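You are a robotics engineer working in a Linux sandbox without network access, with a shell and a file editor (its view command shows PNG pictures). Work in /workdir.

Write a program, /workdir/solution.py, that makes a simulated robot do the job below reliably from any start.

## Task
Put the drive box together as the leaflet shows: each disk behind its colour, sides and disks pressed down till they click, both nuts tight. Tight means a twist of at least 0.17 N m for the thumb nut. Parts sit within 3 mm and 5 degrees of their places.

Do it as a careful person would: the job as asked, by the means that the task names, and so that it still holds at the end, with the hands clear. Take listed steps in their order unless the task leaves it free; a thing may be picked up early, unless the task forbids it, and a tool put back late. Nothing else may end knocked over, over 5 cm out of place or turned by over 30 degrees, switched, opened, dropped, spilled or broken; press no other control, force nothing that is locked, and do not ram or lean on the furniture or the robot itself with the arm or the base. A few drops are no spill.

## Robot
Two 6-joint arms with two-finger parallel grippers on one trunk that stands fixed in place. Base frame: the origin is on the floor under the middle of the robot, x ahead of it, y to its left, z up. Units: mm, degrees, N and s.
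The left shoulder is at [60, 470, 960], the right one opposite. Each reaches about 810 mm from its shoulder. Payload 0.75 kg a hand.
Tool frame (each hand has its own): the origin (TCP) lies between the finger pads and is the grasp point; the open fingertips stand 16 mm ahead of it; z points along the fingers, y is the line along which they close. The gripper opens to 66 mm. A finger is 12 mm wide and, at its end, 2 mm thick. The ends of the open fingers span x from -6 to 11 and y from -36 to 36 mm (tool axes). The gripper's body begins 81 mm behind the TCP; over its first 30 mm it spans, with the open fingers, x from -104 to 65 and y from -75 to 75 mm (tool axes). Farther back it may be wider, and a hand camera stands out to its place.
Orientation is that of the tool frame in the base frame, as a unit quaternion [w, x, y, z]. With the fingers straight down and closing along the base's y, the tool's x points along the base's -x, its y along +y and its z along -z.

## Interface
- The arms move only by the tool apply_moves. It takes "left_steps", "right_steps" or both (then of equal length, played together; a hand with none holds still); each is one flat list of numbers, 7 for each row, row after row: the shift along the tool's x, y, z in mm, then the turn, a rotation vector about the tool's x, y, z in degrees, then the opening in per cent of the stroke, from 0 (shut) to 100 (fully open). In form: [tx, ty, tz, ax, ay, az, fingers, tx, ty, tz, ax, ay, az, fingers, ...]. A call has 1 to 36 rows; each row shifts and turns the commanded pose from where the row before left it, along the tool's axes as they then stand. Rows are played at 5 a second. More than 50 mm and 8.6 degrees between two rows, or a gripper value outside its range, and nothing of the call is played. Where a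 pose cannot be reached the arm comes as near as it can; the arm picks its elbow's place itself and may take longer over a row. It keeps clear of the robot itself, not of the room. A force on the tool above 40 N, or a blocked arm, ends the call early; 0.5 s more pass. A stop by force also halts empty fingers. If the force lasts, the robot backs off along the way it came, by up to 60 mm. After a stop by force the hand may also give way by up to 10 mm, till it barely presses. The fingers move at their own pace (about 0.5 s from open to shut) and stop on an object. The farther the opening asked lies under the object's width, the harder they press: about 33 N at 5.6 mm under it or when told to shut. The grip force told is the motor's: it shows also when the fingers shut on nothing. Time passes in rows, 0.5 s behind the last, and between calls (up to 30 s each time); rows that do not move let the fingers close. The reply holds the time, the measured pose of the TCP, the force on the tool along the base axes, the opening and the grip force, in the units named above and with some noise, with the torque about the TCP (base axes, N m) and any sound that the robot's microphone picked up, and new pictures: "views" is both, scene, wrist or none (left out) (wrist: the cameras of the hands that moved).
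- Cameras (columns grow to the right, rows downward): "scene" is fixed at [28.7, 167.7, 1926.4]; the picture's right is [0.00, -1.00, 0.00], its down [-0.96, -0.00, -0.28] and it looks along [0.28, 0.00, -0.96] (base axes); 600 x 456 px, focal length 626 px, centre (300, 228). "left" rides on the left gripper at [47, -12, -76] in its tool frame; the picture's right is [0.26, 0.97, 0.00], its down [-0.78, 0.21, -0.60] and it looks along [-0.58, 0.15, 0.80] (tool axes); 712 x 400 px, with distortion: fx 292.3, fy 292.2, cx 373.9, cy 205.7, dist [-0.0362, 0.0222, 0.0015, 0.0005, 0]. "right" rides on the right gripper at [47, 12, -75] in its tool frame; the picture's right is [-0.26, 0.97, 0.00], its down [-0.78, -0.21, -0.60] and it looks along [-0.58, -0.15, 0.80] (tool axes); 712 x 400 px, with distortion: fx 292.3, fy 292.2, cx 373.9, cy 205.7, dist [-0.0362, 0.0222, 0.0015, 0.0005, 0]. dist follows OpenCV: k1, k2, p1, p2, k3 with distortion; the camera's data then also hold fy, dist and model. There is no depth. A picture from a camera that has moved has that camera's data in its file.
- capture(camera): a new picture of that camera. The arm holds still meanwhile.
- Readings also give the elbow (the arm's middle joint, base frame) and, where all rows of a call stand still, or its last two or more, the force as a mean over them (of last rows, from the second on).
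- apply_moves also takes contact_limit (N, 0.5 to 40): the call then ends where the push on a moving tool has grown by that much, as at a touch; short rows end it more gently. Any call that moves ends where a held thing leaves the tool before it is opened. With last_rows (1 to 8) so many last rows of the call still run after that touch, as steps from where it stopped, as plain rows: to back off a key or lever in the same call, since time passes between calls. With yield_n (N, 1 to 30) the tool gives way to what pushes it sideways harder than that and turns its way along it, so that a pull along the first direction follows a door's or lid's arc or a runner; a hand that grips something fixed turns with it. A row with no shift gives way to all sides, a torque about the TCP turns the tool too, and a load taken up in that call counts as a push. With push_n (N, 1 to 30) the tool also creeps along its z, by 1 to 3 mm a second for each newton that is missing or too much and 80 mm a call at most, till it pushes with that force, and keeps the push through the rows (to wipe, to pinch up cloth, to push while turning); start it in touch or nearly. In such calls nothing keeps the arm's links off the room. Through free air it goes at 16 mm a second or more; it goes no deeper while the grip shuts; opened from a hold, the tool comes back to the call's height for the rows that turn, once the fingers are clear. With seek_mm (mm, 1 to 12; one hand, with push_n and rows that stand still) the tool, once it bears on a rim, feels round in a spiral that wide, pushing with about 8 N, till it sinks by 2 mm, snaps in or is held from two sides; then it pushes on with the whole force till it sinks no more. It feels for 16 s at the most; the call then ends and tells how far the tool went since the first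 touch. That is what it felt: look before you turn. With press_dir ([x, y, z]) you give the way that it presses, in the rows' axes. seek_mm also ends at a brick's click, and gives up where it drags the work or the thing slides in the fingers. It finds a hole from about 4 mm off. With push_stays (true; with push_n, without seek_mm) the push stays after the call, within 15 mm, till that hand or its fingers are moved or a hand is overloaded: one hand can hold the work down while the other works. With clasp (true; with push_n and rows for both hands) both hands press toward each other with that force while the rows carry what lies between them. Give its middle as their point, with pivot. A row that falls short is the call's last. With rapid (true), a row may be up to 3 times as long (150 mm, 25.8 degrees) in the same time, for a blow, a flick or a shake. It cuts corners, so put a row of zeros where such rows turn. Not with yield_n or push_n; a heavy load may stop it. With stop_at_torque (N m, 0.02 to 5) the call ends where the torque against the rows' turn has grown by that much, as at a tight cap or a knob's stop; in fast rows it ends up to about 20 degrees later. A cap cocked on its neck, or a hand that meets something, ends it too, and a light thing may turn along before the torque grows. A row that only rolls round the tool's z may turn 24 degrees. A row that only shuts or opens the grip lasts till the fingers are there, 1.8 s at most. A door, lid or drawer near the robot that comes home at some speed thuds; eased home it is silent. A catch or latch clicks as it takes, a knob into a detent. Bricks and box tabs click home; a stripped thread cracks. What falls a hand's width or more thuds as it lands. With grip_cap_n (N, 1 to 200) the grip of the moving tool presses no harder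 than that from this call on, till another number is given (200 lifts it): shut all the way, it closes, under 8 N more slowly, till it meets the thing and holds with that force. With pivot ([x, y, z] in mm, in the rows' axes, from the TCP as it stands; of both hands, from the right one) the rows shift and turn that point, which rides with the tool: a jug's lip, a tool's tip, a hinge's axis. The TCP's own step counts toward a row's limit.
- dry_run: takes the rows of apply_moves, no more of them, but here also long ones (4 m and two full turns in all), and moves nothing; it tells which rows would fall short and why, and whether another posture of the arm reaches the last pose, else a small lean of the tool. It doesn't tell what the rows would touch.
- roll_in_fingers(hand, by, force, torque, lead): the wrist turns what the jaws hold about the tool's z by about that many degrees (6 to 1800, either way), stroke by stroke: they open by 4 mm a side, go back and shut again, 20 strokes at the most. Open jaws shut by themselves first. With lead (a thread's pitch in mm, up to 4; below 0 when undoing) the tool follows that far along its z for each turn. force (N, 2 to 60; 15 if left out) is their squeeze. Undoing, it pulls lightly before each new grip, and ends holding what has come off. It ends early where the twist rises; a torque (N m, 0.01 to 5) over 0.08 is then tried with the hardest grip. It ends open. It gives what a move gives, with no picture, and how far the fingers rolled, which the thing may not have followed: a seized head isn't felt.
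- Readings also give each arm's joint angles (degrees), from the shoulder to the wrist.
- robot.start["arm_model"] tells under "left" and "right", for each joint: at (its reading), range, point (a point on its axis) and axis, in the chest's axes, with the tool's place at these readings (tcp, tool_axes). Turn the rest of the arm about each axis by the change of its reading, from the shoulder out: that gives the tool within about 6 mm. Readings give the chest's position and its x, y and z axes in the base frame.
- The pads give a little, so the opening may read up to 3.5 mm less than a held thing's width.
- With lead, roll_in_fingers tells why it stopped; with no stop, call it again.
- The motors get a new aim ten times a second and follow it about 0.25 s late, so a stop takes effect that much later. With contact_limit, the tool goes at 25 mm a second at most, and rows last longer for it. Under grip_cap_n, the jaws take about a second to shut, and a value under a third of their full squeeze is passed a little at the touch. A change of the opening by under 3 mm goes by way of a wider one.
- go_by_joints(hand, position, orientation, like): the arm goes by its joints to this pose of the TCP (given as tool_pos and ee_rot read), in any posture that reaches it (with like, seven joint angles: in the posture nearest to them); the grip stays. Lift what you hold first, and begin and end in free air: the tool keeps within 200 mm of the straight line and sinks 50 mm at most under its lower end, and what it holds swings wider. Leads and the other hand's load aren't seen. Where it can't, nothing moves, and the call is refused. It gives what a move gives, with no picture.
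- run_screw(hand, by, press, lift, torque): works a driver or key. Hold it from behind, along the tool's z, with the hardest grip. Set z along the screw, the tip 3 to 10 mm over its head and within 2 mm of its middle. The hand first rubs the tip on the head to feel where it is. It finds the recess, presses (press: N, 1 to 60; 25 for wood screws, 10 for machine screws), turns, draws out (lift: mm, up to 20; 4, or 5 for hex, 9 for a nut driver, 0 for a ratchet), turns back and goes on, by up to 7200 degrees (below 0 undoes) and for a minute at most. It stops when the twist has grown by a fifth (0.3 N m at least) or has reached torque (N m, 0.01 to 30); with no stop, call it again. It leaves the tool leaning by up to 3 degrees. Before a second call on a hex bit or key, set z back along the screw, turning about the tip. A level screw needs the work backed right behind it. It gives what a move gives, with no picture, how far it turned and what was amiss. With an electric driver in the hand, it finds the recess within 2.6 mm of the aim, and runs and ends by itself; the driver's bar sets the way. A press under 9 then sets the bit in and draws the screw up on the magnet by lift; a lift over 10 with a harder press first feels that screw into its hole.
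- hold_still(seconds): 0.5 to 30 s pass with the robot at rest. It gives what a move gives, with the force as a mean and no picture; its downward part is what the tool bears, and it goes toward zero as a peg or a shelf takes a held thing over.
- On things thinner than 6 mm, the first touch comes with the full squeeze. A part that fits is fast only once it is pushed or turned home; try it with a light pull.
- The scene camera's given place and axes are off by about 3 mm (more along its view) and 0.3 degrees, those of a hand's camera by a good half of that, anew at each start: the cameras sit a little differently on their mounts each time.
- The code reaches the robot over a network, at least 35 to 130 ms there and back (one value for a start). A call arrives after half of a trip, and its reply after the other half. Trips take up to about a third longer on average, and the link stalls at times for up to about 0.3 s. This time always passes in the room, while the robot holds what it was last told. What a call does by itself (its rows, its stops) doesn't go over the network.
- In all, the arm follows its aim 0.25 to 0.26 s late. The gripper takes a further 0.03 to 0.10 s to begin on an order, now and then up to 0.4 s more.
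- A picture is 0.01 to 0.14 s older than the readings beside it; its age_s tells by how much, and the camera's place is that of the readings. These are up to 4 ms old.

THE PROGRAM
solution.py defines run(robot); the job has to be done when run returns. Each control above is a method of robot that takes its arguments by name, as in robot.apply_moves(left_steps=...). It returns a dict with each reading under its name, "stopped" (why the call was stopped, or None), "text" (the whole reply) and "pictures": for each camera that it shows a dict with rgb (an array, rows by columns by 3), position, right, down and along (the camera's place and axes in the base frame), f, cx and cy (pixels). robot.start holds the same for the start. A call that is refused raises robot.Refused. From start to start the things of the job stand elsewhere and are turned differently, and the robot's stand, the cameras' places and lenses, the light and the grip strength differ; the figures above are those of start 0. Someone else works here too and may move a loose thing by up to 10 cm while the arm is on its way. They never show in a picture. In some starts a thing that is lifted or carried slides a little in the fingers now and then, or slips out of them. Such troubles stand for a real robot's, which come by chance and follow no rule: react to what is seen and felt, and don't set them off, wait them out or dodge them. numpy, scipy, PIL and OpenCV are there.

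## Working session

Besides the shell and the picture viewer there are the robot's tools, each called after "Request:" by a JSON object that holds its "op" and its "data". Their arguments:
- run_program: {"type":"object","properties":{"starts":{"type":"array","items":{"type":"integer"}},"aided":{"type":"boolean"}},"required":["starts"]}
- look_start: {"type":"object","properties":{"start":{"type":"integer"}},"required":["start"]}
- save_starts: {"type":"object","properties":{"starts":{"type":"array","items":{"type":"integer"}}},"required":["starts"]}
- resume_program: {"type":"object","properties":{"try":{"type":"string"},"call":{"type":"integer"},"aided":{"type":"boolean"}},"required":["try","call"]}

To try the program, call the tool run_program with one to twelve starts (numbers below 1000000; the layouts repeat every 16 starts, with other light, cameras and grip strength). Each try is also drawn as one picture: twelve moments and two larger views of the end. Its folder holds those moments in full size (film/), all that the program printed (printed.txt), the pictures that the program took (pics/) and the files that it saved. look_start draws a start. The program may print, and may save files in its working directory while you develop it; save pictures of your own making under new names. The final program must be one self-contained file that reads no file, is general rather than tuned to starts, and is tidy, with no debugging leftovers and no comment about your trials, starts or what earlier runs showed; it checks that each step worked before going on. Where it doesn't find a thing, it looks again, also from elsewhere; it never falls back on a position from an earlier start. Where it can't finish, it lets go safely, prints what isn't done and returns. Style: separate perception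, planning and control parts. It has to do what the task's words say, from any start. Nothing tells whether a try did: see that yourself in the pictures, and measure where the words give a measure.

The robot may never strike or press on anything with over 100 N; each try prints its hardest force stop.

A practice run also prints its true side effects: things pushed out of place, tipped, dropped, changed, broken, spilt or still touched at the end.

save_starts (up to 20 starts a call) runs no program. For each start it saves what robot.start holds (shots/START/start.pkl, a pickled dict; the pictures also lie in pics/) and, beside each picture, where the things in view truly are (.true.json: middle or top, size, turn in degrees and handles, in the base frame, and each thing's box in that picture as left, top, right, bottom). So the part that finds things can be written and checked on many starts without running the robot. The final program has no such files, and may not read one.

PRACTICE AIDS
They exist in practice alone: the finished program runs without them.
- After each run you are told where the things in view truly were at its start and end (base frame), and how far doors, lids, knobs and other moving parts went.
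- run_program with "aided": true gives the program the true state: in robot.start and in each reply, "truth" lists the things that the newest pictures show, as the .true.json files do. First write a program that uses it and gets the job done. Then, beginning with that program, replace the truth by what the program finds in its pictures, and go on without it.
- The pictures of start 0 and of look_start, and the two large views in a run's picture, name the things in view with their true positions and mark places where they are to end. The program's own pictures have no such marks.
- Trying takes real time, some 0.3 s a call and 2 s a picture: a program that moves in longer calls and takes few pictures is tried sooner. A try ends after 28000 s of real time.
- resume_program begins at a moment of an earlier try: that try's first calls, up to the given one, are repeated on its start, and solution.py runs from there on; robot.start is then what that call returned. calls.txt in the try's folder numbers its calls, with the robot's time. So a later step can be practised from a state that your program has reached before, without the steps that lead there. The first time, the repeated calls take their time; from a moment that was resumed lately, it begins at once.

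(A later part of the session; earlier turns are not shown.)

```bash
cd /workdir; cat src/c_vision.py src/d_world.py
```

```text
# =====================================================================================================
# Perception, part 1: fitting the outlines of known shapes to a picture
# =====================================================================================================

TONE_MIX = np.array([[0.30, 0.45, 0.25], [0.7, -0.7, 0.0], [0.35, 0.35, -0.7]], np.float32)
TONE_FLOOR = 25
GAMMA = 1.6


def tones(rgb):
    """Brightness and two colour contrasts on a log scale, so that differences hardly depend on the light."""
    return np.log(np.asarray(rgb, np.float32) + TONE_FLOOR) @ TONE_MIX.T


class View:
    """A picture without distortion, and the pose that its camera is read to have."""
    _maps = {}

    def __init__(self, picture):
        self.read = pose(picture['position'], Rotation.from_matrix(
            np.c_[picture['right'], picture['down'], picture['along']]).as_matrix())
        self.f = float(picture['f'])
        self.centre = np.array([picture['cx'], picture['cy']], float) - 0.5
        self.rgb = np.ascontiguousarray(picture['rgb'], np.uint8)
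        self.size = np.array(self.rgb.shape[1::-1])
        usable = np.full(self.rgb.shape[:2], 255, np.uint8)
        if picture.get('dist') is not None:
            maps = self._undistortion(float(picture.get('fy', self.f)), tuple(picture['dist']))
            self.rgb = cv2.remap(self.rgb, *maps, cv2.INTER_CUBIC, borderMode=cv2.BORDER_REPLICATE)
            usable = cv2.remap(usable, *maps, cv2.INTER_NEAREST)
        self.usable = cv2.erode(usable, np.ones((7, 7), np.uint8), borderValue=0)
        self.smooth = cv2.GaussianBlur(self.rgb.astype(np.float32), (0, 0), 0.5)

    def _undistortion(self, fy, dist):
        key = (self.f, fy, dist, *self.centre, *self.size)
        if key not in self._maps:
            cx, cy = self.centre
            real, ideal = (np.array([[self.f, 0, cx], [0, f, cy], [0, 0, 1]]) for f in (fy, self.f))
            self._maps[key] = cv2.initUndistortRectifyMap(real, np.array(dist), None, ideal,
                                                          tuple(map(int, self.size)), cv2.CV_32FC1)
        return self._maps[key]

    def pixels(self, points):
        """Where points, given in the camera's frame, lie in the picture."""
        return self.f * points[..., :2] / np.maximum(points[..., 2:], 1.0) + self.centre

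    def rays(self, pixels):
        flat = (np.asarray(pixels, float) - self.centre) / self.f
        return np.concatenate([flat, np.ones_like(flat[..., :1])], axis=-1)

    def shows(self, pixels):
        at = np.clip(np.rint(pixels), 0, self.size - 1).astype(int)
        return self.usable[at[..., 1], at[..., 0]] > 0

    def blank(self, bodies):
        """Rules out the pixels that these bodies, given as (shape, pose in the camera), cover."""
        for shape, frame in bodies:
            for solid in shape.solids:
                rim = cv2.convexHull(np.rint(self.pixels(apply(frame, solid.corners))).astype(np.int32))
                cv2.fillConvexPoly(self.usable, rim, 0)
                cv2.polylines(self.usable, [rim], True, 0, 7)

    def colours(self, pixels):
        return cv2.remap(self.smooth, pixels.astype(np.float32), None, cv2.INTER_CUBIC,
                         borderMode=cv2.BORDER_REPLICATE).clip(0)


def cast(view, bodies, pixels):
    """Depth and expected tones of the first solid behind each pixel. Bodies are (shape, pose in the camera)."""
    rays = view.rays(pixels)
    depth = np.full(len(rays), np.inf)
    colour = np.full((len(rays), 3), np.nan)
    for shape, frame in bodies:
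        eye = inv(frame)[:3, 3]
        local = rays @ frame[:3, :3]
        for solid in shape.solids:
            corners = apply(frame, solid.corners)
            if corners[:, 2].max() < 1:
                continue
            near = np.arange(len(rays))
            if corners[:, 2].min() > 1:
                flat = corners[:, :2] / corners[:, 2:]
                (x0, y0), (x1, y1) = flat.min(0), flat.max(0)
                near = near[(rays[:, 0] > x0) & (rays[:, 0] < x1) & (rays[:, 1] > y0) & (rays[:, 1] < y1)]
            if not len(near):
                continue
            slope = local[near] @ solid.planes[:, :3].T + 1e-12
            reach = -(solid.planes[:, :3] @ eye + solid.planes[:, 3] + 0.02) / slope
            entries = np.where(slope < 0, reach, -np.inf)
            entry = entries.max(1)
            hit = (entry < np.where(slope > 0, reach, np.inf).min(1)) & (entry > 0) & (entry < depth[near])
            depth[near[hit]] = entry[hit]
            upward = solid.planes[entries[hit].argmax(1), 2] > 0.6
            colour[near[hit]] = np.where(upward[:, None], *PAINT[solid.paint])
    return depth, tones(colour)


class Outline:
    """Points on the visible edges of some bodies, in the camera's frame, and the contrast expected there."""

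    def __init__(self, view, bodies, hiders=(), spacing=4.0):
        found = [self._facing(view, shape, frame, spacing) for shape, frame in bodies]
        points, normals, index = (np.concatenate(column) for column in zip(*found))
        body = np.repeat(np.arange(len(bodies)), [len(each[0]) for each in found])
        edge = np.concatenate([shape.edge[each[2]] for (shape, _), each in zip(bodies, found)])
        pixels = view.pixels(points)
        depth, colour = cast(view, [*bodies, *hiders], np.vstack([pixels + k * normals for k in (0, -1.3, 1.3)]))
        count = len(points)
        contrast = colour[2 * count:] - colour[count:2 * count]
        with np.errstate(invalid='ignore'):
            drop = depth[2 * count:] - depth[count:2 * count]
        shadowed = (np.abs(drop) > 3.5) & (np.abs(drop) < 25) & (np.abs(contrast[:, 0]) < 0.05)
        contrast[shadowed, 0] = -0.3 * np.sign(drop[shadowed])
        keep = (depth[:count] > points[:, 2] - 0.8) & ~(np.linalg.norm(contrast, axis=1) < 0.05)
        self.points, self.normals, self.body, self.index = points[keep], normals[keep], body[keep], index[keep]
        self.contrast = np.nan_to_num(contrast[keep])
        _, self.edge, lengths = np.unique((edge * len(bodies) + body)[keep], return_inverse=True, return_counts=True)
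        self.weight = 1 / np.sqrt(1 + lengths[self.edge] / 6)

    @staticmethod
    def _facing(view, shape, frame, spacing):
        facing = np.einsum('ikj,ij->ik', shape.faces, inv(frame)[:3, 3] - shape.points) > 0
        points = apply(frame, shape.points)
        pixels = view.pixels(points)
        index = np.flatnonzero(np.where(shape.rounded, facing[:, 0] != facing[:, 1], facing.any(1))
                               & (points[:, 2] > 20) & view.shows(pixels))
        run = view.pixels(points[index] + shape.runs[index] @ frame[:3, :3].T) - pixels[index]
        length = np.linalg.norm(run, axis=1)
        keep = np.diff(np.floor(np.cumsum(length) / spacing), prepend=0) > 0
        normals = run[keep, ::-1] * (1, -1) / length[keep, None]
        return points[index[keep]], normals, index[keep]

    def strengths(self, view, offsets):
        """How well the picture matches each point's edge at these offsets along its normal."""
        line = view.pixels(self.points)[:, None] + offsets[:, None] * self.normals[:, None]
        along = self.normals[:, None, ::-1] * (1, -1)
        profile = sum(view.colours(line + k * along) for k in (-1.4, 0, 1.4)) / 3
        change = np.gradient(profile ** GAMMA, axis=1)
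        slope = np.gradient(tones(profile), offsets[1] - offsets[0], axis=1)
        size = np.linalg.norm(slope, axis=2)
        expected = np.linalg.norm(self.contrast, axis=1)
        likeness = np.einsum('ikj,ij->ik', slope, self.contrast) / (size * expected[:, None] + 1e-9)
        trust = np.clip(expected / 0.45, 0, 0.95)[:, None]
        likeness = (1 - trust + trust * np.clip(likeness + 0.15, 0, 1) ** 2) * view.shows(line)
        return np.linalg.norm(change, axis=2), size, likeness

    def matches(self, view, reach):
        """The three best edges on each point's normal: their offsets and their worth, from 0 to 1."""
        offsets = np.arange(-reach - 1, reach + 1.1, 0.5)
        change, size, likeness = self.strengths(view, offsets)
        left, middle, right = change[:, :-2], change[:, 1:-1], change[:, 2:]
        worth = ((middle > left) & (middle >= right)) * (likeness * size ** 2 / (size ** 2 + 0.05 ** 2))[:, 1:-1]
        place = offsets[1:-1] + 0.25 * (right - left) / np.maximum(2 * middle - left - right, 1e-6)
        best = np.argsort(-worth, axis=1)[:, :3]
        return np.clip(np.take_along_axis(place, best, 1), -50, 50), np.take_along_axis(worth, best, 1)

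    def motion(self, view, frame):
        """Pixels (n x 2 x 6) that the points move by for each unit of a step of `frame`."""
        x, y, z = self.points.T
        zero = np.zeros_like(z)
        lens = view.f * np.array([[1 / z, zero, -x / z ** 2], [zero, 1 / z, -y / z ** 2]]).transpose(2, 0, 1)
        by_shift = lens @ frame[:3, :3]
        by_turn = np.radians(np.cross(apply(inv(frame), self.points)[:, None], by_shift))
        return np.concatenate([by_shift, by_turn], axis=2)


class Fit:
    """The pose, in a camera's frame, at which a rigid group of shapes matches the picture best."""
    NOISE = 0.9

    def __init__(self, view, group, frame, covariance, hiders=()):
        """`group` lists (shape, pose in the group); `frame` and `covariance` tell where it is expected."""
        self.view, self.group, self.hiders = view, group, hiders
        self.expected, self.covariance = frame, covariance
        self.frame, self.information = frame, np.zeros((6, 6))
        self.count, self.score = 0, 0.0
        outline = self._outline(frame)
        if len(outline.points) < 12:
            return
        motion = np.einsum('ij,ijk->ik', outline.normals, outline.motion(view, frame))
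        doubt = np.sqrt(np.percentile(np.einsum('ij,jk,ik->i', motion, covariance, motion), 80))
        if doubt > 1.5:
            self.frame = self._search(outline, doubt)
            outline = self._outline(self.frame)
        self._refine(outline, 5, (2.0, 1.5, 1.1, 0.9))
        self._refine(self._outline(self.frame), 3, (0.9, 0.7, 0.6, 0.6))

    def _outline(self, frame):
        return Outline(self.view, [(shape, frame @ place) for shape, place in self.group], self.hiders)

    def _search(self, outline, doubt):
        """Random search from coarse to fine for the step that lays most points on a fitting edge."""
        rng = np.random.default_rng(0)
        root = np.linalg.cholesky(self.covariance + 1e-9 * np.eye(6))
        crowd = rng.normal(size=(2500, 6)) * 1.3
        anchor = np.zeros(6)
        blur = max(doubt / 3, 1.2)
        for stage in itertools.count():
            if stage % 3 == 0:
                frame = self.expected @ from_step(root @ anchor)
                outline = self._outline(frame) if stage else outline
                if len(outline.points) < 12:
                    return self.expected
                some = slice(None, None, 1 + len(outline.points) // 600)
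                reach = int(min(3 * doubt + 4, 90))
                _, size, likeness = outline.strengths(self.view, np.arange(-reach, reach + 1.0))
                worth = (likeness * size ** 2 / (size ** 2 + 0.1 ** 2) * outline.weight[:, None])[some]
                worth = (worth / outline.weight[some].sum()).astype(np.float32)
                motion = np.einsum('ij,ijk->ik', outline.normals, outline.motion(self.view, frame))[some] @ root
            soft = cv2.dilate(worth, np.ones((1, 2 * int(blur / 2) + 1), np.uint8))
            soft = cv2.GaussianBlur(soft, (2 * int(3 * blur) + 1, 1), 0.6 * blur)
            soft[:, [0, -1]] = 0.5 * soft.mean(1, keepdims=True)
            columns = np.clip(np.rint((crowd - anchor) @ motion.T) + reach, 0, 2 * reach).astype(np.int32)
            scores = soft[np.arange(len(soft)), columns].sum(1) - 0.002 * (crowd ** 2).sum(1)
            best = crowd[np.argsort(-scores)[:40]]
            if blur < 0.9:
                return self.expected @ from_step(root @ best[0])
            if stage % 3 == 2:
                anchor = best[0]
            blur *= 0.75
            scatter = np.linalg.cholesky(np.linalg.inv(motion.T @ motion / len(motion) / blur ** 2 * 2 + 4 * np.eye(6)))
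            crowd = np.vstack([best, np.repeat(best, 25, axis=0) + rng.normal(size=(1000, 6)) @ scatter.T])

    def _refine(self, outline, reach, widths):
        self.outline, self.count, self.score = outline, len(outline.points), 0.0
        if self.count < 12:
            return
        places, worth = outline.matches(self.view, reach)
        motion = np.einsum('ij,ijk->ik', outline.normals, outline.motion(self.view, self.frame))
        prior = np.linalg.inv(self.covariance)
        home = to_step(inv(self.frame) @ self.expected)
        step = np.zeros(6)
        for width in np.repeat(widths, 3):
            miss = places - (motion @ step)[:, None]
            belief = worth * np.exp(-0.5 * (miss / width) ** 2)
            belief /= belief.sum(1, keepdims=True) + 0.15
            weight = outline.weight / self.NOISE ** 2
            self.information = motion.T @ (motion * (weight * belief.sum(1))[:, None])
            pull = motion.T @ (weight * (belief * places).sum(1))
            step = np.linalg.solve(self.information + prior, pull + prior @ home)
        self.frame = self.frame @ from_step(step)
        self.pull = pull - self.information @ step
        self.found = ((np.abs(miss) < 1.0) & (worth > 0.2)).any(1)
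        self.score = float(np.average(self.found, weights=outline.weight))


# =====================================================================================================
# Perception, part 2: calibrating the arms and keeping track of the parts
# =====================================================================================================

def fuse(state, covariance, predict, fit, noise):
    """Kalman update of `state` by a fit; `predict` maps a state to the fitted frame."""
    soften = np.linalg.inv(np.eye(6) + fit.information @ noise)
    information, pull = soften @ fit.information, soften @ fit.pull
    guess = state
    for _ in range(3):
        miss, slope = linearise(predict, guess, fit.frame)
        gain = covariance @ slope.T @ np.linalg.inv(np.eye(6) + information @ slope @ covariance @ slope.T)
        better = state + gain @ (pull - information @ (miss + slope @ (state - guess)))
        settled, guess = np.abs(better - guess).max() < 0.2, better
        if settled:
            break
    covariance = covariance - gain @ information @ slope @ covariance
    return guess, (covariance + covariance.T) / 2


def linearise(predict, state, frame):
    """The step from `frame` to the predicted frame, and how it changes with the state."""
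    back = inv(frame)
    miss = to_step(back @ predict(state))
    return miss, np.array([to_step(back @ predict(state + nudge)) - miss for nudge in 0.01 * np.eye(len(state))]).T * 100


def seen_as(frame, covariance):
    """Turns the covariance of a camera's pose into that of a frame which it sees."""
    carry = step_map(inv(frame))
    return carry @ covariance @ carry.T


class Calibration:
    """The board's place, and for each arm the errors of its foot, its joint readings and its camera's mount."""
    FIRST = {'left': 4, 'right': 22}
    ARM_DOUBT = [3, 3, 3, 0.4, 0.4, 0.4, 0.8, 0.8, 1, 2.5, 2.5, 4.5, 2, 2, 2, 0.2, 0.2, 0.2]
    ARM_DRIFT = [0.05, 0.05, 0.05, 0, 0, 0, 0.003, 0.005, 0.005, 0.02, 0.02, 0.02, 0.02, 0.02, 0.02, 0, 0, 0]

    def __init__(self):
        self.state = np.r_[0, 0, USUAL_BOARD_HEIGHT, 0, np.zeros(36)]
        self.covariance = np.diag(np.r_[np.zeros(4), self.ARM_DOUBT, self.ARM_DOUBT] ** 2)

    def set_board(self, frame):
        self.state[:4] = *frame[:3, 3], heading(frame)
        self.covariance[:4], self.covariance[:, :4] = 0, 0
        self.covariance[:4, :4] = np.diag([8.0, 8.0, 8.0, 1.0]) ** 2

    def doubt_board(self, mm):
        """Allows for the board having slid by about that much."""
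        self.covariance[:4, :4] += np.diag([mm, mm, 0, mm / 5]) ** 2

    def drift(self, side):
        index = self.FIRST[side] + np.arange(18)
        self.covariance[index, index] += np.square(self.ARM_DRIFT)
        self.doubt_board(0.1)

    def _errors(self, side, state):
        return (self.state if state is None else state)[self.FIRST[side]:][:18].reshape(3, 6)

    def board(self, state=None):
        x, y, z, yaw = (self.state if state is None else state)[:4]
        return pose((x, y, z), rot(z=yaw))

    def shoulder(self, side, state=None):
        return inv(self.board(state)) @ pose(SHOULDER[side]) @ from_step(self._errors(side, state)[0])

    def mount(self, side, state=None):
        return CAMERA_MOUNT[side] @ from_step(self._errors(side, state)[2])

    def tool(self, side, joints, state=None):
        """Where the tool truly is, in the board frame, at these joint readings."""
        return self.shoulder(side, state) @ arm_chain(joints + self._errors(side, state)[1])[2]

    def bodies(self, side, joints, width):
        shoulder = self.shoulder(side)
        return [(shape, shoulder @ place) for shape, place in arm_bodies(joints + self._errors(side, None)[1], width)]

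    def joints(self, side, tool):
        """The joint readings at which the tool truly has this pose."""
        return arm_joints(inv(self.shoulder(side)) @ tool) - self._errors(side, None)[1]

    def expect(self, predict):
        frame = predict(self.state)
        slope = linearise(predict, self.state, frame)[1]
        return frame, slope @ self.covariance @ slope.T

    def update(self, predict, fit, noise):
        self.state, self.covariance = fuse(self.state, self.covariance, predict, fit, noise)


class Part:
    """A part of the kit. Its pose is in the board frame or, while a hand holds it, in that tool's frame."""

    def __init__(self, name, shape, rack, seat, lift, rim):
        self.name, self.shape, self.rack, self.seat, self.lift, self.rim = name, shape, rack, seat, lift, rim
        self.pose, self.doubt, self.hand = rack, spread(0.5, 0.5), None
        self.landmark = rack is not None

    def put(self, place, doubt, hand=None, landmark=False):
        self.pose, self.doubt, self.hand, self.landmark = place, doubt, hand, landmark


class Sight:
    """A picture together with the pose of the board in its camera."""

    def __init__(self, camera, view, frame, score):
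        self.camera, self.view, self.frame, self.score = camera, view, frame, score


def plan_view(view, frame, xs, ys, z):
    """Tones of a grid of points on a level plane, which of them the picture shows, and the points in the camera."""
    points = apply(frame, np.stack(np.broadcast_arrays(xs[:, None], ys[None, :], z), axis=-1))
    pixels = view.pixels(points).clip(-1e4, 1e4)
    return tones(view.colours(pixels)), view.shows(pixels) & (points[..., 2] > 20), points


def rectangle_kernel(half_x, half_y, yaw, cell, border):
    """+1 inside a turned rectangle and -1 on a border round it."""
    reach = int(np.hypot(half_x + border, half_y + border) / cell)
    x, y = np.mgrid[-reach:reach + 1, -reach:reach + 1] * cell
    cos, sin = np.cos(np.radians(yaw)), np.sin(np.radians(yaw))
    outside = np.maximum(np.abs(cos * x + sin * y) - half_x, np.abs(cos * y - sin * x) - half_y)
    return np.where(outside < 0, 1, np.where(outside < border, -1, 0)).astype(np.float32)


def guess_board(view):
    """The board's pose in the base frame, from the blue rectangle that it makes in the scene camera's picture."""
    cell = 8.0
    xs, ys = np.arange(0, 1000, cell), np.arange(-900, 900, cell)
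    tone, shown, _ = plan_view(view, inv(view.read), xs, ys, USUAL_BOARD_HEIGHT)
    white = np.median(tone[shown & (tone[..., 0] > np.percentile(tone[shown][:, 0], 75))], axis=0)
    blue = (np.clip((white - tone)[..., 1:].sum(-1) / 0.2 - 1, 0, 1) * shown).astype(np.float32)
    yaws = np.arange(-60, 61, 2.0)
    scores = np.array([cv2.filter2D(blue, -1, rectangle_kernel(np.ptp(BOARD_XS) / 2, BOARD_HALF_Y, yaw, cell, 24),
                                    borderType=cv2.BORDER_CONSTANT) for yaw in yaws])
    k, i, j = np.unravel_index(scores.argmax(), scores.shape)
    return pose((xs[i], ys[j], USUAL_BOARD_HEIGHT), rot(z=yaws[k])) @ shift(-np.mean(BOARD_XS))


def edge_field(tone):
    """The direction of edges as doubled angles, so that their sign is lost; about 1 long at a clear edge."""
    along_x, along_y = np.gradient(np.atleast_3d(cv2.GaussianBlur(tone, (0, 0), 1.0)), axis=(0, 1))
    energy = (along_x ** 2 + along_y ** 2).sum(-1) + 0.03 ** 2
    return (along_x ** 2 - along_y ** 2).sum(-1) / energy, (2 * along_x * along_y).sum(-1) / energy


def footprint(corners, cell):
    """A picture, centred on the origin, of the outline that these corners have from above."""
    reach = int(np.abs(corners[:, :2]).max() / cell) + 5
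    rim = cv2.convexHull(np.rint(16 * (corners[:, 1::-1] / cell + reach)).astype(np.int32))
    return cv2.fillConvexPoly(np.zeros((2 * reach + 1,) * 2, np.uint8), rim, 255, cv2.LINE_AA, 4).astype(np.float32) / 255


def likely_places(sight, shape, attitude, floor, known):
    """(score, pose) of the spots where a picture seems to show a shape that lies on a floor of this height."""
    cell = 2.5
    xs, ys = np.arange(-330, 270, cell), np.arange(-520, 620, cell)
    corners = apply(attitude, shape.solids[0].corners)
    lift = floor - corners[:, 2].min()
    tone, shown, points = plan_view(sight.view, sight.frame, xs, ys, lift + corners[:, 2].max())
    depth, expected = cast(sight.view, known, sight.view.pixels(points[shown]))
    bare = depth > points[shown][:, 2] - 12
    if bare.sum() < 100:
        return []
    light = np.nanmedian((tone[shown] - expected)[bare], axis=0)
    shown[shown] = bare
    unlike = np.linalg.norm((tone - light - tones(PAINT[shape.solids[0].paint][0])) * (1, 2, 2), axis=-1)
    maps = [(each * shown).astype(np.float32) for each in (*edge_field(tone), np.exp(-(unlike / 0.6) ** 2))]
    yaws = np.arange(0, 180, 3) if np.ptp(corners, axis=0).max() > 30 else [0]
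    scores = []
    for yaw in yaws:
        inside = footprint(corners @ rot(z=yaw).T, cell)
        rim = np.array(edge_field(0.1 * inside[..., None]))
        kernels = [*rim / np.hypot(*rim).sum(), 0.5 * inside / inside.sum()]
        scores.append(sum(cv2.filter2D(each, -1, kernel, borderType=cv2.BORDER_CONSTANT)
                          for each, kernel in zip(maps, kernels)))
    best, turns = np.max(scores, axis=0), np.argmax(scores, axis=0)
    peaks = np.argwhere((best == cv2.dilate(best, np.ones((15, 15), np.uint8))) & (best > 0.6))
    return [(float(best[i, j]), shift(xs[i], ys[j], lift) @ turn(z=yaws[turns[i, j]]) @ attitude) for i, j in peaks]


class World:
    """All that is known of the board, the parts and the hands."""
    GOOD_FIT = 0.5

    def __init__(self):
        self.calibration = Calibration()
        self.board = board_shape()
        self.parts = {entry[0]: Part(*entry) for entry in kit_list()}
        self.joints, self.width = {}, {}
        self.scene_camera = None

    def take_readings(self, reply):
        for side in SIDES:
            if side + '_tool_pos' in reply:
                angles = np.delete(reply[side + '_joint angles'], 2) * JOINT_SIGNS[side]
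                place = np.array(reply[side + '_tool_pos']) - SHOULDER[side]
                read = pose(place, Rotation.from_quat(np.roll(reply[side + '_ee_rot'], -1)).as_matrix())
                self.joints[side] = arm_joints(between(read, pose(place, arm_chain(angles)[2][:3, :3]), 0.5))
                self.width[side] = reply[side + '_width']

    def tool(self, side):
        return self.calibration.tool(side, self.joints[side])

    def bodies(self, side):
        return self.calibration.bodies(side, self.joints[side], self.width[side])

    def load(self, side):
        return next((part for part in self.parts.values() if part.hand == side), None)

    def place(self, part):
        """A part's pose in the board frame."""
        return self.tool(part.hand) @ part.pose if part.hand else part.pose

    def landmarks(self):
        return [(self.board, np.eye(4))] + [(part.shape, part.pose) for part in self.parts.values() if part.landmark]

    def _hiders(self, camera, frame, parts):
        """The given parts and the hands, save for the camera's own, as bodies in the camera's frame."""
        bodies = [(part.shape, self.place(part)) for part in parts if part.pose is not None]
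        bodies += [body for side in SIDES if side != camera for body in self.bodies(side)]
        return [(shape, frame @ place) for shape, place in bodies]

    def _fit_board(self, camera, view, frame, covariance):
        others = [part for part in self.parts.values() if not part.landmark]
        return Fit(view, self.landmarks(), frame, covariance, self._hiders(camera, frame, others))

    def find_board(self, picture):
        """Finds the board anew in the scene camera's picture."""
        view = View(picture)
        guess = guess_board(view)
        self.calibration.set_board(guess)
        fit = self._fit_board('scene', view, inv(view.read) @ guess, spread(10, (0.4, 0.4, 1.5)))
        if fit.score > 0.35:
            self.calibration.set_board(view.read @ fit.frame)
        return Sight('scene', view, fit.frame, fit.score)

    def overview(self, picture):
        """The scene camera's sight of the board."""
        view = View(picture)
        fit = self._fit_board('scene', view, inv(view.read) @ self.calibration.board(), spread(10, (0.4, 0.4, 1.5)))
        return Sight('scene', view, fit.frame, fit.score)

    def see_fingers(self, side, picture):
        """Refines the camera's mount by where the fingertips stand in its picture."""
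        def predict(state):
            return inv(self.calibration.mount(side, state))

        frame, covariance = self.calibration.expect(predict)
        fit = Fit(View(picture), fingers_at(self.width[side]), frame, covariance + spread(0.3, 0.05))
        if fit.score > self.GOOD_FIT:
            self.calibration.update(predict, fit, spread(0.15, 0.3))
        return fit.score > self.GOOD_FIT

    def see(self, side, picture):
        """Fits the board to a hand camera's picture, and refines the calibration by it."""
        def predict(state):
            return inv(self.calibration.tool(side, self.joints[side], state) @ self.calibration.mount(side, state))

        view = View(picture)
        view.blank([(shape, inv(self.calibration.mount(side)) @ place) for shape, place in fingers_at(self.width[side])])
        self.calibration.drift(side)
        frame, covariance = self.calibration.expect(predict)
        fit = self._fit_board(side, view, frame, covariance + seen_as(frame, spread(0.4, 0.15)))
        if fit.score < self.GOOD_FIT or fit.count < 40:
            return Sight(side, view, frame, 0.0)
        self.calibration.update(predict, fit, seen_as(fit.frame, spread(0.2, 0.06)))
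        return Sight(side, view, fit.frame, fit.score)

    def guesses(self, part, sight, attitude=np.eye(4)):
        """Poses at which a picture seems to show a loose part, the likeliest first."""
        others = [other for other in self.parts.values() if other is not part]
        known = [(self.board, sight.frame), *self._hiders(sight.camera, sight.frame, others)]
        floors = (0, TABLE_Z) if 'nut' in part.name else (TABLE_Z / 4,)
        places = [place for floor in floors for place in likely_places(sight, part.shape, attitude, floor, known)]
        return sorted(places, key=lambda place: -place[0])

    def spot(self, part, sight):
        """Looks for a loose part all over a hand camera's picture. Tells whether it is there."""
        doubt = spread((3, 3, 0.5), 0.5) if 'nut' in part.name else spread((6, 6, 4), (3, 6, 2))
        rated = []
        for likeness, place in self.guesses(part, sight)[:4]:
            part.put(place, doubt)
            score = self.measure(part, sight)
            rated += [(likeness + score, part.pose, part.doubt)] * (score > 0.6)
        part.put(*max(rated, key=lambda each: each[0], default=(0, None, doubt))[1:])
        return bool(rated)

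    def measure(self, part, sight):
        """Refines a part's pose by a picture. Tells how well the part matched, from 0 to 1."""
        if part.hand == sight.camera:
            carrier = inv(self.calibration.mount(part.hand))
        else:
            carrier = sight.frame @ (self.tool(part.hand) if part.hand else np.eye(4))
        frame = carrier @ part.pose
        others = [other for other in self.parts.values() if other is not part]
        hiders = [(self.board, sight.frame), *self._hiders(sight.camera, sight.frame, others)]
        noise = seen_as(frame, spread(0.1, 0.03))
        fit = Fit(sight.view, [(part.shape, np.eye(4))], frame, part.doubt + 4 * noise, hiders)
        if fit.score > self.GOOD_FIT:
            step, part.doubt = fuse(np.zeros(6), part.doubt, lambda step: frame @ from_step(step), fit, noise)
            part.pose = part.pose @ from_step(step)
        return fit.score
```

```bash
cd /workdir; cat src/e_plan.py src/f_arm.py
```

```text
# =====================================================================================================
# Planning: grips, viewpoints and free ways
# =====================================================================================================

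JOINT_LIMITS = np.array([(-120, 120), (-70, 66), (26, 165), (-168, 168), (18, 121), (-168, 168)])
SIGHT_LINE = {'left': np.array([-0.36, 0.12, 0.925]), 'right': np.array([-0.36, -0.12, 0.925])}
PAD = np.array([3.4, 0, 10])
FINGERTIP = np.array([3.4, 0, 16])
WIDE_GAP, NARROW_GAP, HOVER, LARGEST_DROP = 14.0, 4.0, 14.0, 12
LEAST_HAND_GAP, GOOD_HAND_GAP, HANDOVER_COST = 9.0, 16.0, 75
STAND_OFF = shift(z=-50)
ASIDE = {'left': shift(-22, 0, -45) @ turn(y=20), 'right': shift(12, 0, -55)}  # before and after a handover
KEEP_OUT = Shape([  # room behind and right of the board, where other things stand
    Solid([(x, y, z) for y in (-600, 260) for x, z in ((150, 0), (285, 270), (450, 270), (450, 0))], 'table'),
    block((-200, 450), (-700, -385), (0, 120), 'table')])


class Trouble(Exception):
    """A step did not work."""


def slack(joints):
    """Degrees by which the joints stay within their limits."""
    return min((joints - JOINT_LIMITS[:, 0]).min(), (JOINT_LIMITS[:, 1] - joints).min())


def looking(side, target, distance, yaw=0.0, pitch=0.0, roll=0.0):
    """Tool pose from which the hand's camera sees the target between the open fingers."""
    return aimed(target, yaw, pitch, roll) @ pose(-CAMERA_MOUNT[side][:3, 3] - distance * SIGHT_LINE[side])


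def sweep(start, end):
    """A bound on how far any point of the hand moves between two joint poses."""
    return np.abs(end - start) @ (9, 9, 7, 3, 5, 2)


def raised(joints, mm):
    """The posture with the tool higher by so much; where that is out of reach, the tool also swings ahead."""
    tool, across = shift(z=mm) @ arm_chain(joints)[2], rot(z=joints[0])[:, 1]
    for swing in range(60):
        higher = arm_joints(pose(tool[:3, 3], rot(*-swing * across) @ tool[:3, :3]))
        if slack(higher) > 0 and np.abs(higher - joints).max() < 90:
            return higher
    return joints


def ways_up(joints):
    by_shoulder = [np.clip(joints + np.array([0, -1, 0, 0, 0.7, 0]) * degrees, *JOINT_LIMITS.T) for degrees in (12, 25)]
    return [raised(joints, mm) for mm in (40, 80, 120, 170)] + by_shoulder


def parked(side):
    return arm_joints(aimed((250, 60 if side == 'left' else 0, 70)))


class Grip:
    """A way to hold a part: the tool's pose in the part's frame, and the part's thickness there."""

    def __init__(self, pad, width, yaw=0.0, pitch=0.0, roll=0.0, cost=0.0):
        self.tool = aimed(pad, yaw, pitch, roll) @ pose(-PAD)
        self.pad, self.width, self.pitch, self.cost = np.array(pad, float), width, pitch, cost + abs(pitch)


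def top_grips(part):
    """The grips from above by which a part can be taken and put in, the best first."""
    pitches = range(-10, 66, 5)
    if part.name == 'backplane':
        grips = [Grip((-2, -6, 9.5 + pitch / 15), 8, 0, pitch) for pitch in (0, 10, 20)]
    elif 'panel' in part.name:
        middle = (part.shape.low[0] + part.shape.high[0]) / 2
        grips = [Grip((middle, y, PANEL_HEIGHT - 13), 7.2, -90, pitch, cost=abs(y))
                 for y in (15, 41) for pitch in pitches]
    elif part.name == 'lid':
        grips = [Grip((0, 0, 12 + pitch / 15), 14, -90, pitch) for pitch in range(0, 31, 5)]
    elif 'nut' in part.name:
        grips = [Grip((0, 0, 9.5 + pitch / 20), 2 * NUT_RADIUS, 0, pitch) for pitch in range(0, 41, 4)]
    elif part.name == 'controller':
        grips = [Grip((x, -4, CARD_HEIGHT - 5), 10, 0, pitch, cost=x) for x in (-17, 17) for pitch in pitches]
    else:
        _, half, top = part.shape.high
        grips = [Grip((x, 0, top - 9), 2 * half, 0, pitch, cost=abs(x)) for x in (0, 12, -12, -24) for pitch in pitches]
    return sorted(grips, key=lambda grip: grip.cost)


def edge_grips(part):
    """Grips on the near edge of a disk or card, which leave its top free for the other hand."""
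    if part.name == 'backplane' or 'panel' in part.name:
        return []
    _, half, top = part.shape.high
    return [Grip((x, 0, top - below), 2 * half, 0, pitch)
            for pitch in range(30, 96, 5) for x, below in ((-26, 28), (-24, 12), (-26, 45))]


def hand_at(tool, width):
    return [(HAND, tool)] + [(shape, tool @ place) for shape, place in fingers_at(width)]


def hand_gap(one, other):
    """The distance between two hands at these tool poses."""
    hands = hand_at(one, 20), hand_at(other, 20)
    clouds = [np.vstack([apply(place, shape.sparse) for shape, place in hand]) for hand in hands]
    return min(shape.distance(apply(inv(place), cloud)) for hand, cloud in zip(hands, clouds[::-1]) for shape, place in hand)


def cheapest_first(options):
    """Sorts (cost, thing) pairs, and leaves out those of infinite cost."""
    return sorted((option for option in options if option[0] < np.inf), key=lambda option: option[0])


def beside(tool, options):
    """Those of the (cost, grip) options that leave room for another hand at this pose, the best first."""
    gaps = [min(hand_gap(tool, grip.tool), GOOD_HAND_GAP) for _, grip in options]
    return cheapest_first((cost - 20 * room, grip) for room, (cost, grip) in zip(gaps, options) if room > LEAST_HAND_GAP)


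class Room:
    """What one arm has to keep clear of, as things stand."""

    def __init__(self, world, side, ignore=(), alone=False):
        self.calibration, self.side = world.calibration, side
        parts = [part for part in world.parts.values() if part.pose is not None and part not in ignore]
        self.load = [(part.shape, part.pose) for part in parts if part.hand == side]
        self.bodies = [(part.shape, world.place(part)) for part in parts if part.hand != side]
        self.bodies += [] if alone else world.bodies(OTHER[side])
        self.points = np.vstack([world.board.sparse] + [apply(place, shape.sparse) for shape, place in self.bodies])

    def add(self, bodies):
        self.bodies += bodies
        self.points = np.vstack([self.points] + [apply(place, shape.sparse) for shape, place in bodies])

    def clearance(self, joints, width):
        """The least distance of the arm and its load from anything, up to 60 mm."""
        moving = self.calibration.bodies(self.side, joints, width)
        moving += [(shape, moving[1][1] @ place) for shape, place in self.load]
        corners = np.vstack([apply(place, shape.corners) for shape, place in moving])
        distances = [shape.distance(apply(inv(place), self.points)) for shape, place in moving]
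        distances += [shape.distance(apply(inv(place), corners)) for shape, place in self.bodies]
        return min(*distances, corners[:, 2].min(), KEEP_OUT.distance(corners))

    def free_leg(self, start, end, width, needed):
        """Whether the arm keeps the clearance that the function `needed` asks for between two joint poses."""
        length, share = max(sweep(start, end), 1), 0.0
        while share < 1:
            joints = start + share * (end - start)
            room = self.clearance(joints, width)
            if room < needed(joints):
                return False
            share += max(room - 4, 10) / length
        return True

    def route(self, start, goal, width):
        """Joint poses that lead to the goal without touching anything, where need be over the top; or None."""
        ends = [(arm_chain(joints)[2], self.clearance(joints, width)) for joints in (start, goal)]
        for margin in (18.0, 9.0):
            def needed(joints, margin=margin):
                return min(margin, *(there - 2 + 0.15 * gap(tool, arm_chain(joints)[2])[0] for tool, there in ends))

            if self.free_leg(start, goal, width, needed):
                return [goal]
            ups, downs = ([end] + [top for top in ways_up(end) if self.free_leg(end, top, width, needed)]
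                          for end in (start, goal))
            ways = [[up, down] for up in ups for down in downs] + [[ups[-1], parked(self.side), downs[-1]]]
            for way in sorted(ways, key=lambda way: sum(map(sweep, [start, *way], [*way, goal]))):
                if all(self.free_leg(*leg, width, needed) for leg in zip(way, way[1:])):
                    return [stop for stop in way if stop is not start and stop is not goal] + [goal]
        return None


class Planner:
    def __init__(self, world):
        self.world, self.calibration = world, world.calibration

    def reaches(self, side, *tools):
        return all(slack(self.calibration.joints(side, tool)) > 0 for tool in tools)

    def bearing(self, side, point):
        """The direction from a shoulder to a point, as a yaw."""
        x, y, _ = np.asarray(point) - self.calibration.shoulder(side)[:3, 3]
        return np.degrees(np.arctan2(y, x))

    def can_work(self, side, part, tool, width, heights):
        """Whether the hand reaches these heights over a pose, and clears all but the part at the first."""
        tools = [shift(z=height) @ tool for height in heights]
        if not self.reaches(side, *tools):
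            return False
        room = Room(self.world, side, ignore=[part], alone=True)
        return room.clearance(self.calibration.joints(side, tools[0]), width) > 2

    def can_take(self, side, part, grip):
        tool = self.world.place(part) @ grip.tool
        return (apply(tool, HAND.corners)[:, 2].min() > NUT_HEIGHT + 6
                and self.can_work(side, part, tool, grip.width + WIDE_GAP, (0, part.lift))
                and self.can_work(side, part, tool @ STAND_OFF, STROKE, (0,)))

    def drop(self, side, part, tool, width):
        """How far over its seat a hand with this pose on the part has to let go of it; infinite if it can't."""
        for height in range(0, LARGEST_DROP + 1, 2):
            if self.can_work(side, part, part.seat @ tool, width + NARROW_GAP, (height, part.rim + HOVER)):
                return height
        return np.inf

    def placing_grips(self, side, part):
        """The grips by which this hand can put a part in, each with its cost, the best first."""
        costs = [(grip.cost + 5 * self.drop(side, part, grip.tool, grip.width), grip) for grip in top_grips(part)]
        return cheapest_first(costs)

    def taking_over(self, side, part):
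        """The grips by which this hand may take a part over, each with its cost. The left hand prefers those that
        let it put the part in; failing these it holds the part while the right hand takes a better grip."""
        if side == 'right':
            return [(4 * abs(grip.pitch - 85) + grip.pad[2], grip) for grip in edge_grips(part)]
        stopgaps = [(1000 + grip.cost, grip) for grip in top_grips(part) if grip.pitch <= 0 < grip.pad[0]]
        return self.placing_grips(side, part) + stopgaps

    def first_grip(self, part):
        """The hand and the grip for taking a part up: one that can also put it in, or else hand it over well."""
        direct = cheapest_first((cost, (side, grip)) for side in SIDES for cost, grip in self.placing_grips(side, part)
                                if self.can_take(side, part, grip))
        if direct and direct[0][0] < HANDOVER_COST:
            return direct[0][1]
        options = self.taking_over('left', part)
        indirect = cheapest_first((cost, ('right', grip)) for grip in edge_grips(part)
                                  if self.can_take('right', part, grip) for cost, _ in beside(grip.tool, options)[:1])
        if not indirect + direct:
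            raise Trouble(f'the {part.name} is out of reach')
        return (indirect + direct)[0][1]

    def pressing(self, side, part):
        """The tool's pose when its shut fingertips rest on top of a seated part."""
        top = (part.shape.low[0] + part.shape.high[0]) / 2, 15 * ('panel' in part.name), part.shape.high[2]
        for pitch in range(0, 45, 5):
            tool = part.seat @ aimed(top, 0, pitch) @ pose(-FINGERTIP)
            if self.reaches(side, tool, shift(z=40) @ tool):
                return tool
        raise Trouble(f'the {part.name} is out of reach')

    def stroke(self, side, nut, grip):
        """The yaws from which and to which a hand can turn a nut on its stud in one go."""
        middle = self.bearing(side, nut.seat[:3, 3])

        def easy(yaw):
            tools = [nut.seat @ shift(z=height) @ turn(z=yaw) @ grip.tool for height in (0, nut.rim + 5)]
            return all(slack(self.calibration.joints(side, tool)) > 6 for tool in tools)

        return [[middle, *itertools.takewhile(easy, middle + sense * np.arange(0, 156, 5))][-1] for sense in (1, -1)]

    def meeting(self, part, grip):
        """A pose of a held part at which the other hand can take it by this grip, or None."""
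        holds = {part.hand: inv(part.pose), OTHER[part.hand]: grip.tool}
        rooms = {side: Room(self.world, side, alone=True) for side in SIDES}

        def joints(place, side):
            return [self.calibration.joints(side, place @ holds[side] @ way) for way in (np.eye(4), ASIDE[side])]

        def ease(place):
            return min(slack(each) for side in SIDES for each in joints(place, side))

        to_board, top = inv(self.calibration.board()), shift(z=-part.shape.high[2])
        for height in (270, 300, 340):
            places = [to_board @ pose((x, y, USUAL_BOARD_HEIGHT + height), rot(z=yaw) @ rot(y=tilt)) @ top
                      for x, y, yaw, tilt in itertools.product((300, 340), (-20, 30), (55, 70, 85), (0, 15, 30))]
            for place in sorted(places, key=ease, reverse=True)[:6]:
                if ease(place) > 3 and all(rooms[side].clearance(each, STROKE) > 20
                                           for side in SIDES for each in joints(place, side)):
                    return place
        return None

    def viewpoints(self, side, target, distance, yaw, pitch, avoid=()):
        """Joint poses from which a hand's camera sees the target, nearest to the wished view first."""
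        room = Room(self.world, side)
        room.add(list(avoid))
        changes = itertools.product((0, 40, 80, 140, 220, 320), (0, -15, 15, -30, 30, -50, 50), (0, -12, 12, 24, 40))
        for more, swing, tilt in sorted(changes, key=lambda c: c[0] / 3 + abs(c[1]) + abs(c[2])):
            joints = self.calibration.joints(side, looking(side, target, distance + more, yaw + swing, pitch + tilt))
            if slack(joints) > 0 and room.clearance(joints, STROKE) > 25:
                yield joints


CALIBRATION_VIEWS = {  # target, distance, yaw and pitch
    'right': (((0, -200, 40), 320, 10, 15), ((0, -150, 30), 260, 70, 5), ((0, -60, 30), 280, 80, 40),
              ((-20, -220, 40), 220, 10, 35)),
    'left': (((0, 60, 20), 340, 0, 0), ((0, 40, 20), 270, -80, 15), ((0, 130, 30), 280, 40, 0),
             ((0, -100, 30), 280, -45, 30))}


# =====================================================================================================
# Control, part 1: moving a soft arm exactly
# =====================================================================================================

class Link:
    """Passes calls to the robot, and its readings to the world."""

    def __init__(self, robot, world):
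        self.robot, self.world, self.sounds = robot, world, []
        self.reply = robot.start
        world.take_readings(robot.start)

    def call(self, name, **arguments):
        self.reply = getattr(self.robot, name)(**arguments)
        self.world.take_readings(self.reply)
        if self.reply.get('heard'):
            self.sounds.append(self.reply['heard'])
        return self.reply

    def picture(self, camera):
        return self.call('capture', camera=camera)['pictures'][camera]


class Arm:
    """One arm. Its joints come to rest off their aim, by sag and friction; the aims allow for that."""
    SAG = np.array([0, 0.11, 0.12, 0.24, 0.1, 0])
    FRICTION = np.array([0.03, 0.09, 0.2, 0.07, 0.17, 0.1])
    LOAD_FRICTION = np.array([0, 0.11, 0.08, 0.06, 0.27, 0])
    LEARNING = np.array([0.05, 0.2, 0.15, 0.1, 0.1, 0.05])
    STIFFNESS = np.array([2.0, 4.6, 4.0, 1.0, 1.0, 0.2])
    ROW_MM, ROW_DEGREES, CALL_ROWS = 48.0, 8.4, 36

    def __init__(self, link, side):
        self.link, self.world, self.side = link, link.world, side
        self.sense = np.ones(6, int)
        self.more_sag, self.more_friction = np.zeros(6), np.zeros(6)
        self.opening = STROKE
        self.aim = None

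    @property
    def joints(self):
        return self.world.joints[self.side]

    @property
    def tool(self):
        return self.world.tool(self.side)

    @property
    def width(self):
        return self.world.width[self.side]

    def joints_at(self, tool):
        return self.world.calibration.joints(self.side, tool)

    def lag(self, joints, sense):
        """How far the joints rest from their aim after moving up (sense 1), down (-1) or not at all (0)."""
        torques = gravity_torques(joints)
        friction = self.FRICTION + self.LOAD_FRICTION * np.abs(torques) + self.more_friction
        return self.SAG * torques + self.more_sag - sense * friction

    def learn(self):
        """Improves the model of the lag; to be called at rest after a move through free air."""
        surprise = (self.joints - self.aim - self.lag(self.joints, self.sense)).clip(-0.6, 0.6) * np.abs(self.sense)
        self.more_sag += self.LEARNING * surprise
        self.more_friction -= self.LEARNING * surprise * self.sense

    def set_aim(self):
        """Gives the arm an aim that is known exactly, since rows only tell it by how much to move."""
        self.aim = self.joints - self.SAG * gravity_torques(self.joints)
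        tool = pose(SHOULDER[self.side]) @ arm_chain(self.aim)[2]
        self.link.call('go_by_joints', hand=self.side, position=tool[:3, 3].tolist(),
                       orientation=np.roll(Rotation.from_matrix(tool[:3, :3]).as_quat(), 1).tolist(),
                       like=np.insert(self.aim * JOINT_SIGNS[self.side], 2, 0).tolist())

    def _steps(self, start, end):
        step = to_step(inv(arm_chain(start)[2]) @ arm_chain(end)[2])
        if np.linalg.norm(step[:3]) < self.ROW_MM and np.linalg.norm(step[3:]) < self.ROW_DEGREES:
            return [step]
        return self._steps(start, (start + end) / 2) + self._steps((start + end) / 2, end)

    def play(self, aims, rest=0, **options):
        """Sends joint aims as rows. Tells whether they all were played."""
        steps = [step for start, end in zip([self.aim, *aims], aims) for step in self._steps(start, end)]
        rows = [[*step, 100 * self.opening / STROKE] for step in steps + [np.zeros(6)] * rest]
        for first in range(0, len(rows), self.CALL_ROWS):
            options[self.side + '_steps'] = np.ravel(rows[first:first + self.CALL_ROWS]).tolist()
            reply = self.link.call('apply_moves', **options)
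            if reply['stopped'] or 'out of reach' in reply['text']:
                self.aim = self.joints
                return False
        if len(aims):
            self.aim = aims[-1]
        return True

    def follow(self, path, rest=0, **options):
        """Takes the joints through the readings in `path`, one a row."""
        aims, last_seen, self.sense = [], self.joints, np.zeros(6)
        for joints in path:
            moved = np.abs(joints - last_seen) > 0.08
            self.sense = np.where(moved, np.sign(joints - last_seen), self.sense)
            last_seen = np.where(moved, joints, last_seen)
            aims.append(joints - self.lag(joints, self.sense))
        return self.play(aims, rest, **options)

    def swing(self, goal, rest=0, **options):
        """Goes to these joint readings, evenly in all joints."""
        mm, degrees = gap(arm_chain(self.joints)[2], arm_chain(goal)[2])
        rows = int(max(mm / 28, degrees / 5.5, np.abs(goal - self.joints).max() / 7)) + 2
        return self.follow(self.joints + np.outer(eased(rows), goal - self.joints), rest, **options)

    def glide(self, goal, speed=60.0, rest=0, **options):
        """Takes the tool to a pose along a straight line."""
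        start = self.tool
        mm, degrees = gap(start, goal)
        rows = int(5 * max(mm, 3 * degrees) / speed) + 1
        return self.follow([self.joints_at(between(start, goal, share)) for share in eased(rows)], rest, **options)

    def miss(self, goal, point):
        """Shift and turn, along the board's axes, that take a point of the tool to where it is at the goal."""
        tool = self.tool
        return np.r_[apply(goal, point) - apply(tool, point), rotvec(goal @ inv(tool))]

    def settle(self, goal, tolerance, point=PAD, tries=5):
        """Nudges the joints till the point is within the tolerance (three in mm, three in degrees) of its goal."""
        for _ in range(tries):
            miss = self.miss(goal, point) / tolerance
            if np.abs(miss).max() < 1:
                return True
            axes = self.world.calibration.shoulder(self.side)[:3, :3]
            levers = np.kron(np.eye(2), axes) @ arm_levers(self.joints, point) / np.array(tolerance)[:, None]
            for used in ([0, 4], [0, 3, 4, 5], [0, 1, 3, 4, 5], [0, 1, 2, 3, 4, 5]):
                nudge = np.zeros(6)
                nudge[used] = np.linalg.lstsq(levers[:, used], miss, rcond=None)[0]
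                if np.abs(miss - levers @ nudge).max() < 0.7:
                    break
            self.sense = np.sign(nudge) * (np.abs(levers * nudge).max(0) > 0.4)
            self.play([self.joints + nudge - self.lag(self.joints, self.sense)], rest=2)
            self.learn()
        return np.abs(self.miss(goal, point) / tolerance).max() < 1

    def push(self, tool, newtons, point=FINGERTIP):
        """Presses straight down on something that the tool touches at this pose."""
        joints = self.joints_at(tool)
        torques = -np.degrees(arm_levers(joints, point)[2]) / 1000 * newtons
        self.sense = np.array([0, 1, 0, 0, 0, 0])
        aim = joints - self.lag(joints, self.sense) + torques / self.STIFFNESS
        return self.play([self.aim + share * (aim - self.aim) for share in (0.4, 0.7, 1)], rest=2)

    def open(self, mm, **options):
        self.opening = float(np.clip(mm, 0, STROKE))
        return self.play([], rest=2, **options)


def eased(rows):
    """Shares of a way, one a row, that begin and end gently."""
    speeds = np.minimum(np.minimum(np.arange(1, rows + 1), np.arange(rows, 0, -1)), 3.0)
    return np.cumsum(speeds) / speeds.sum()
```

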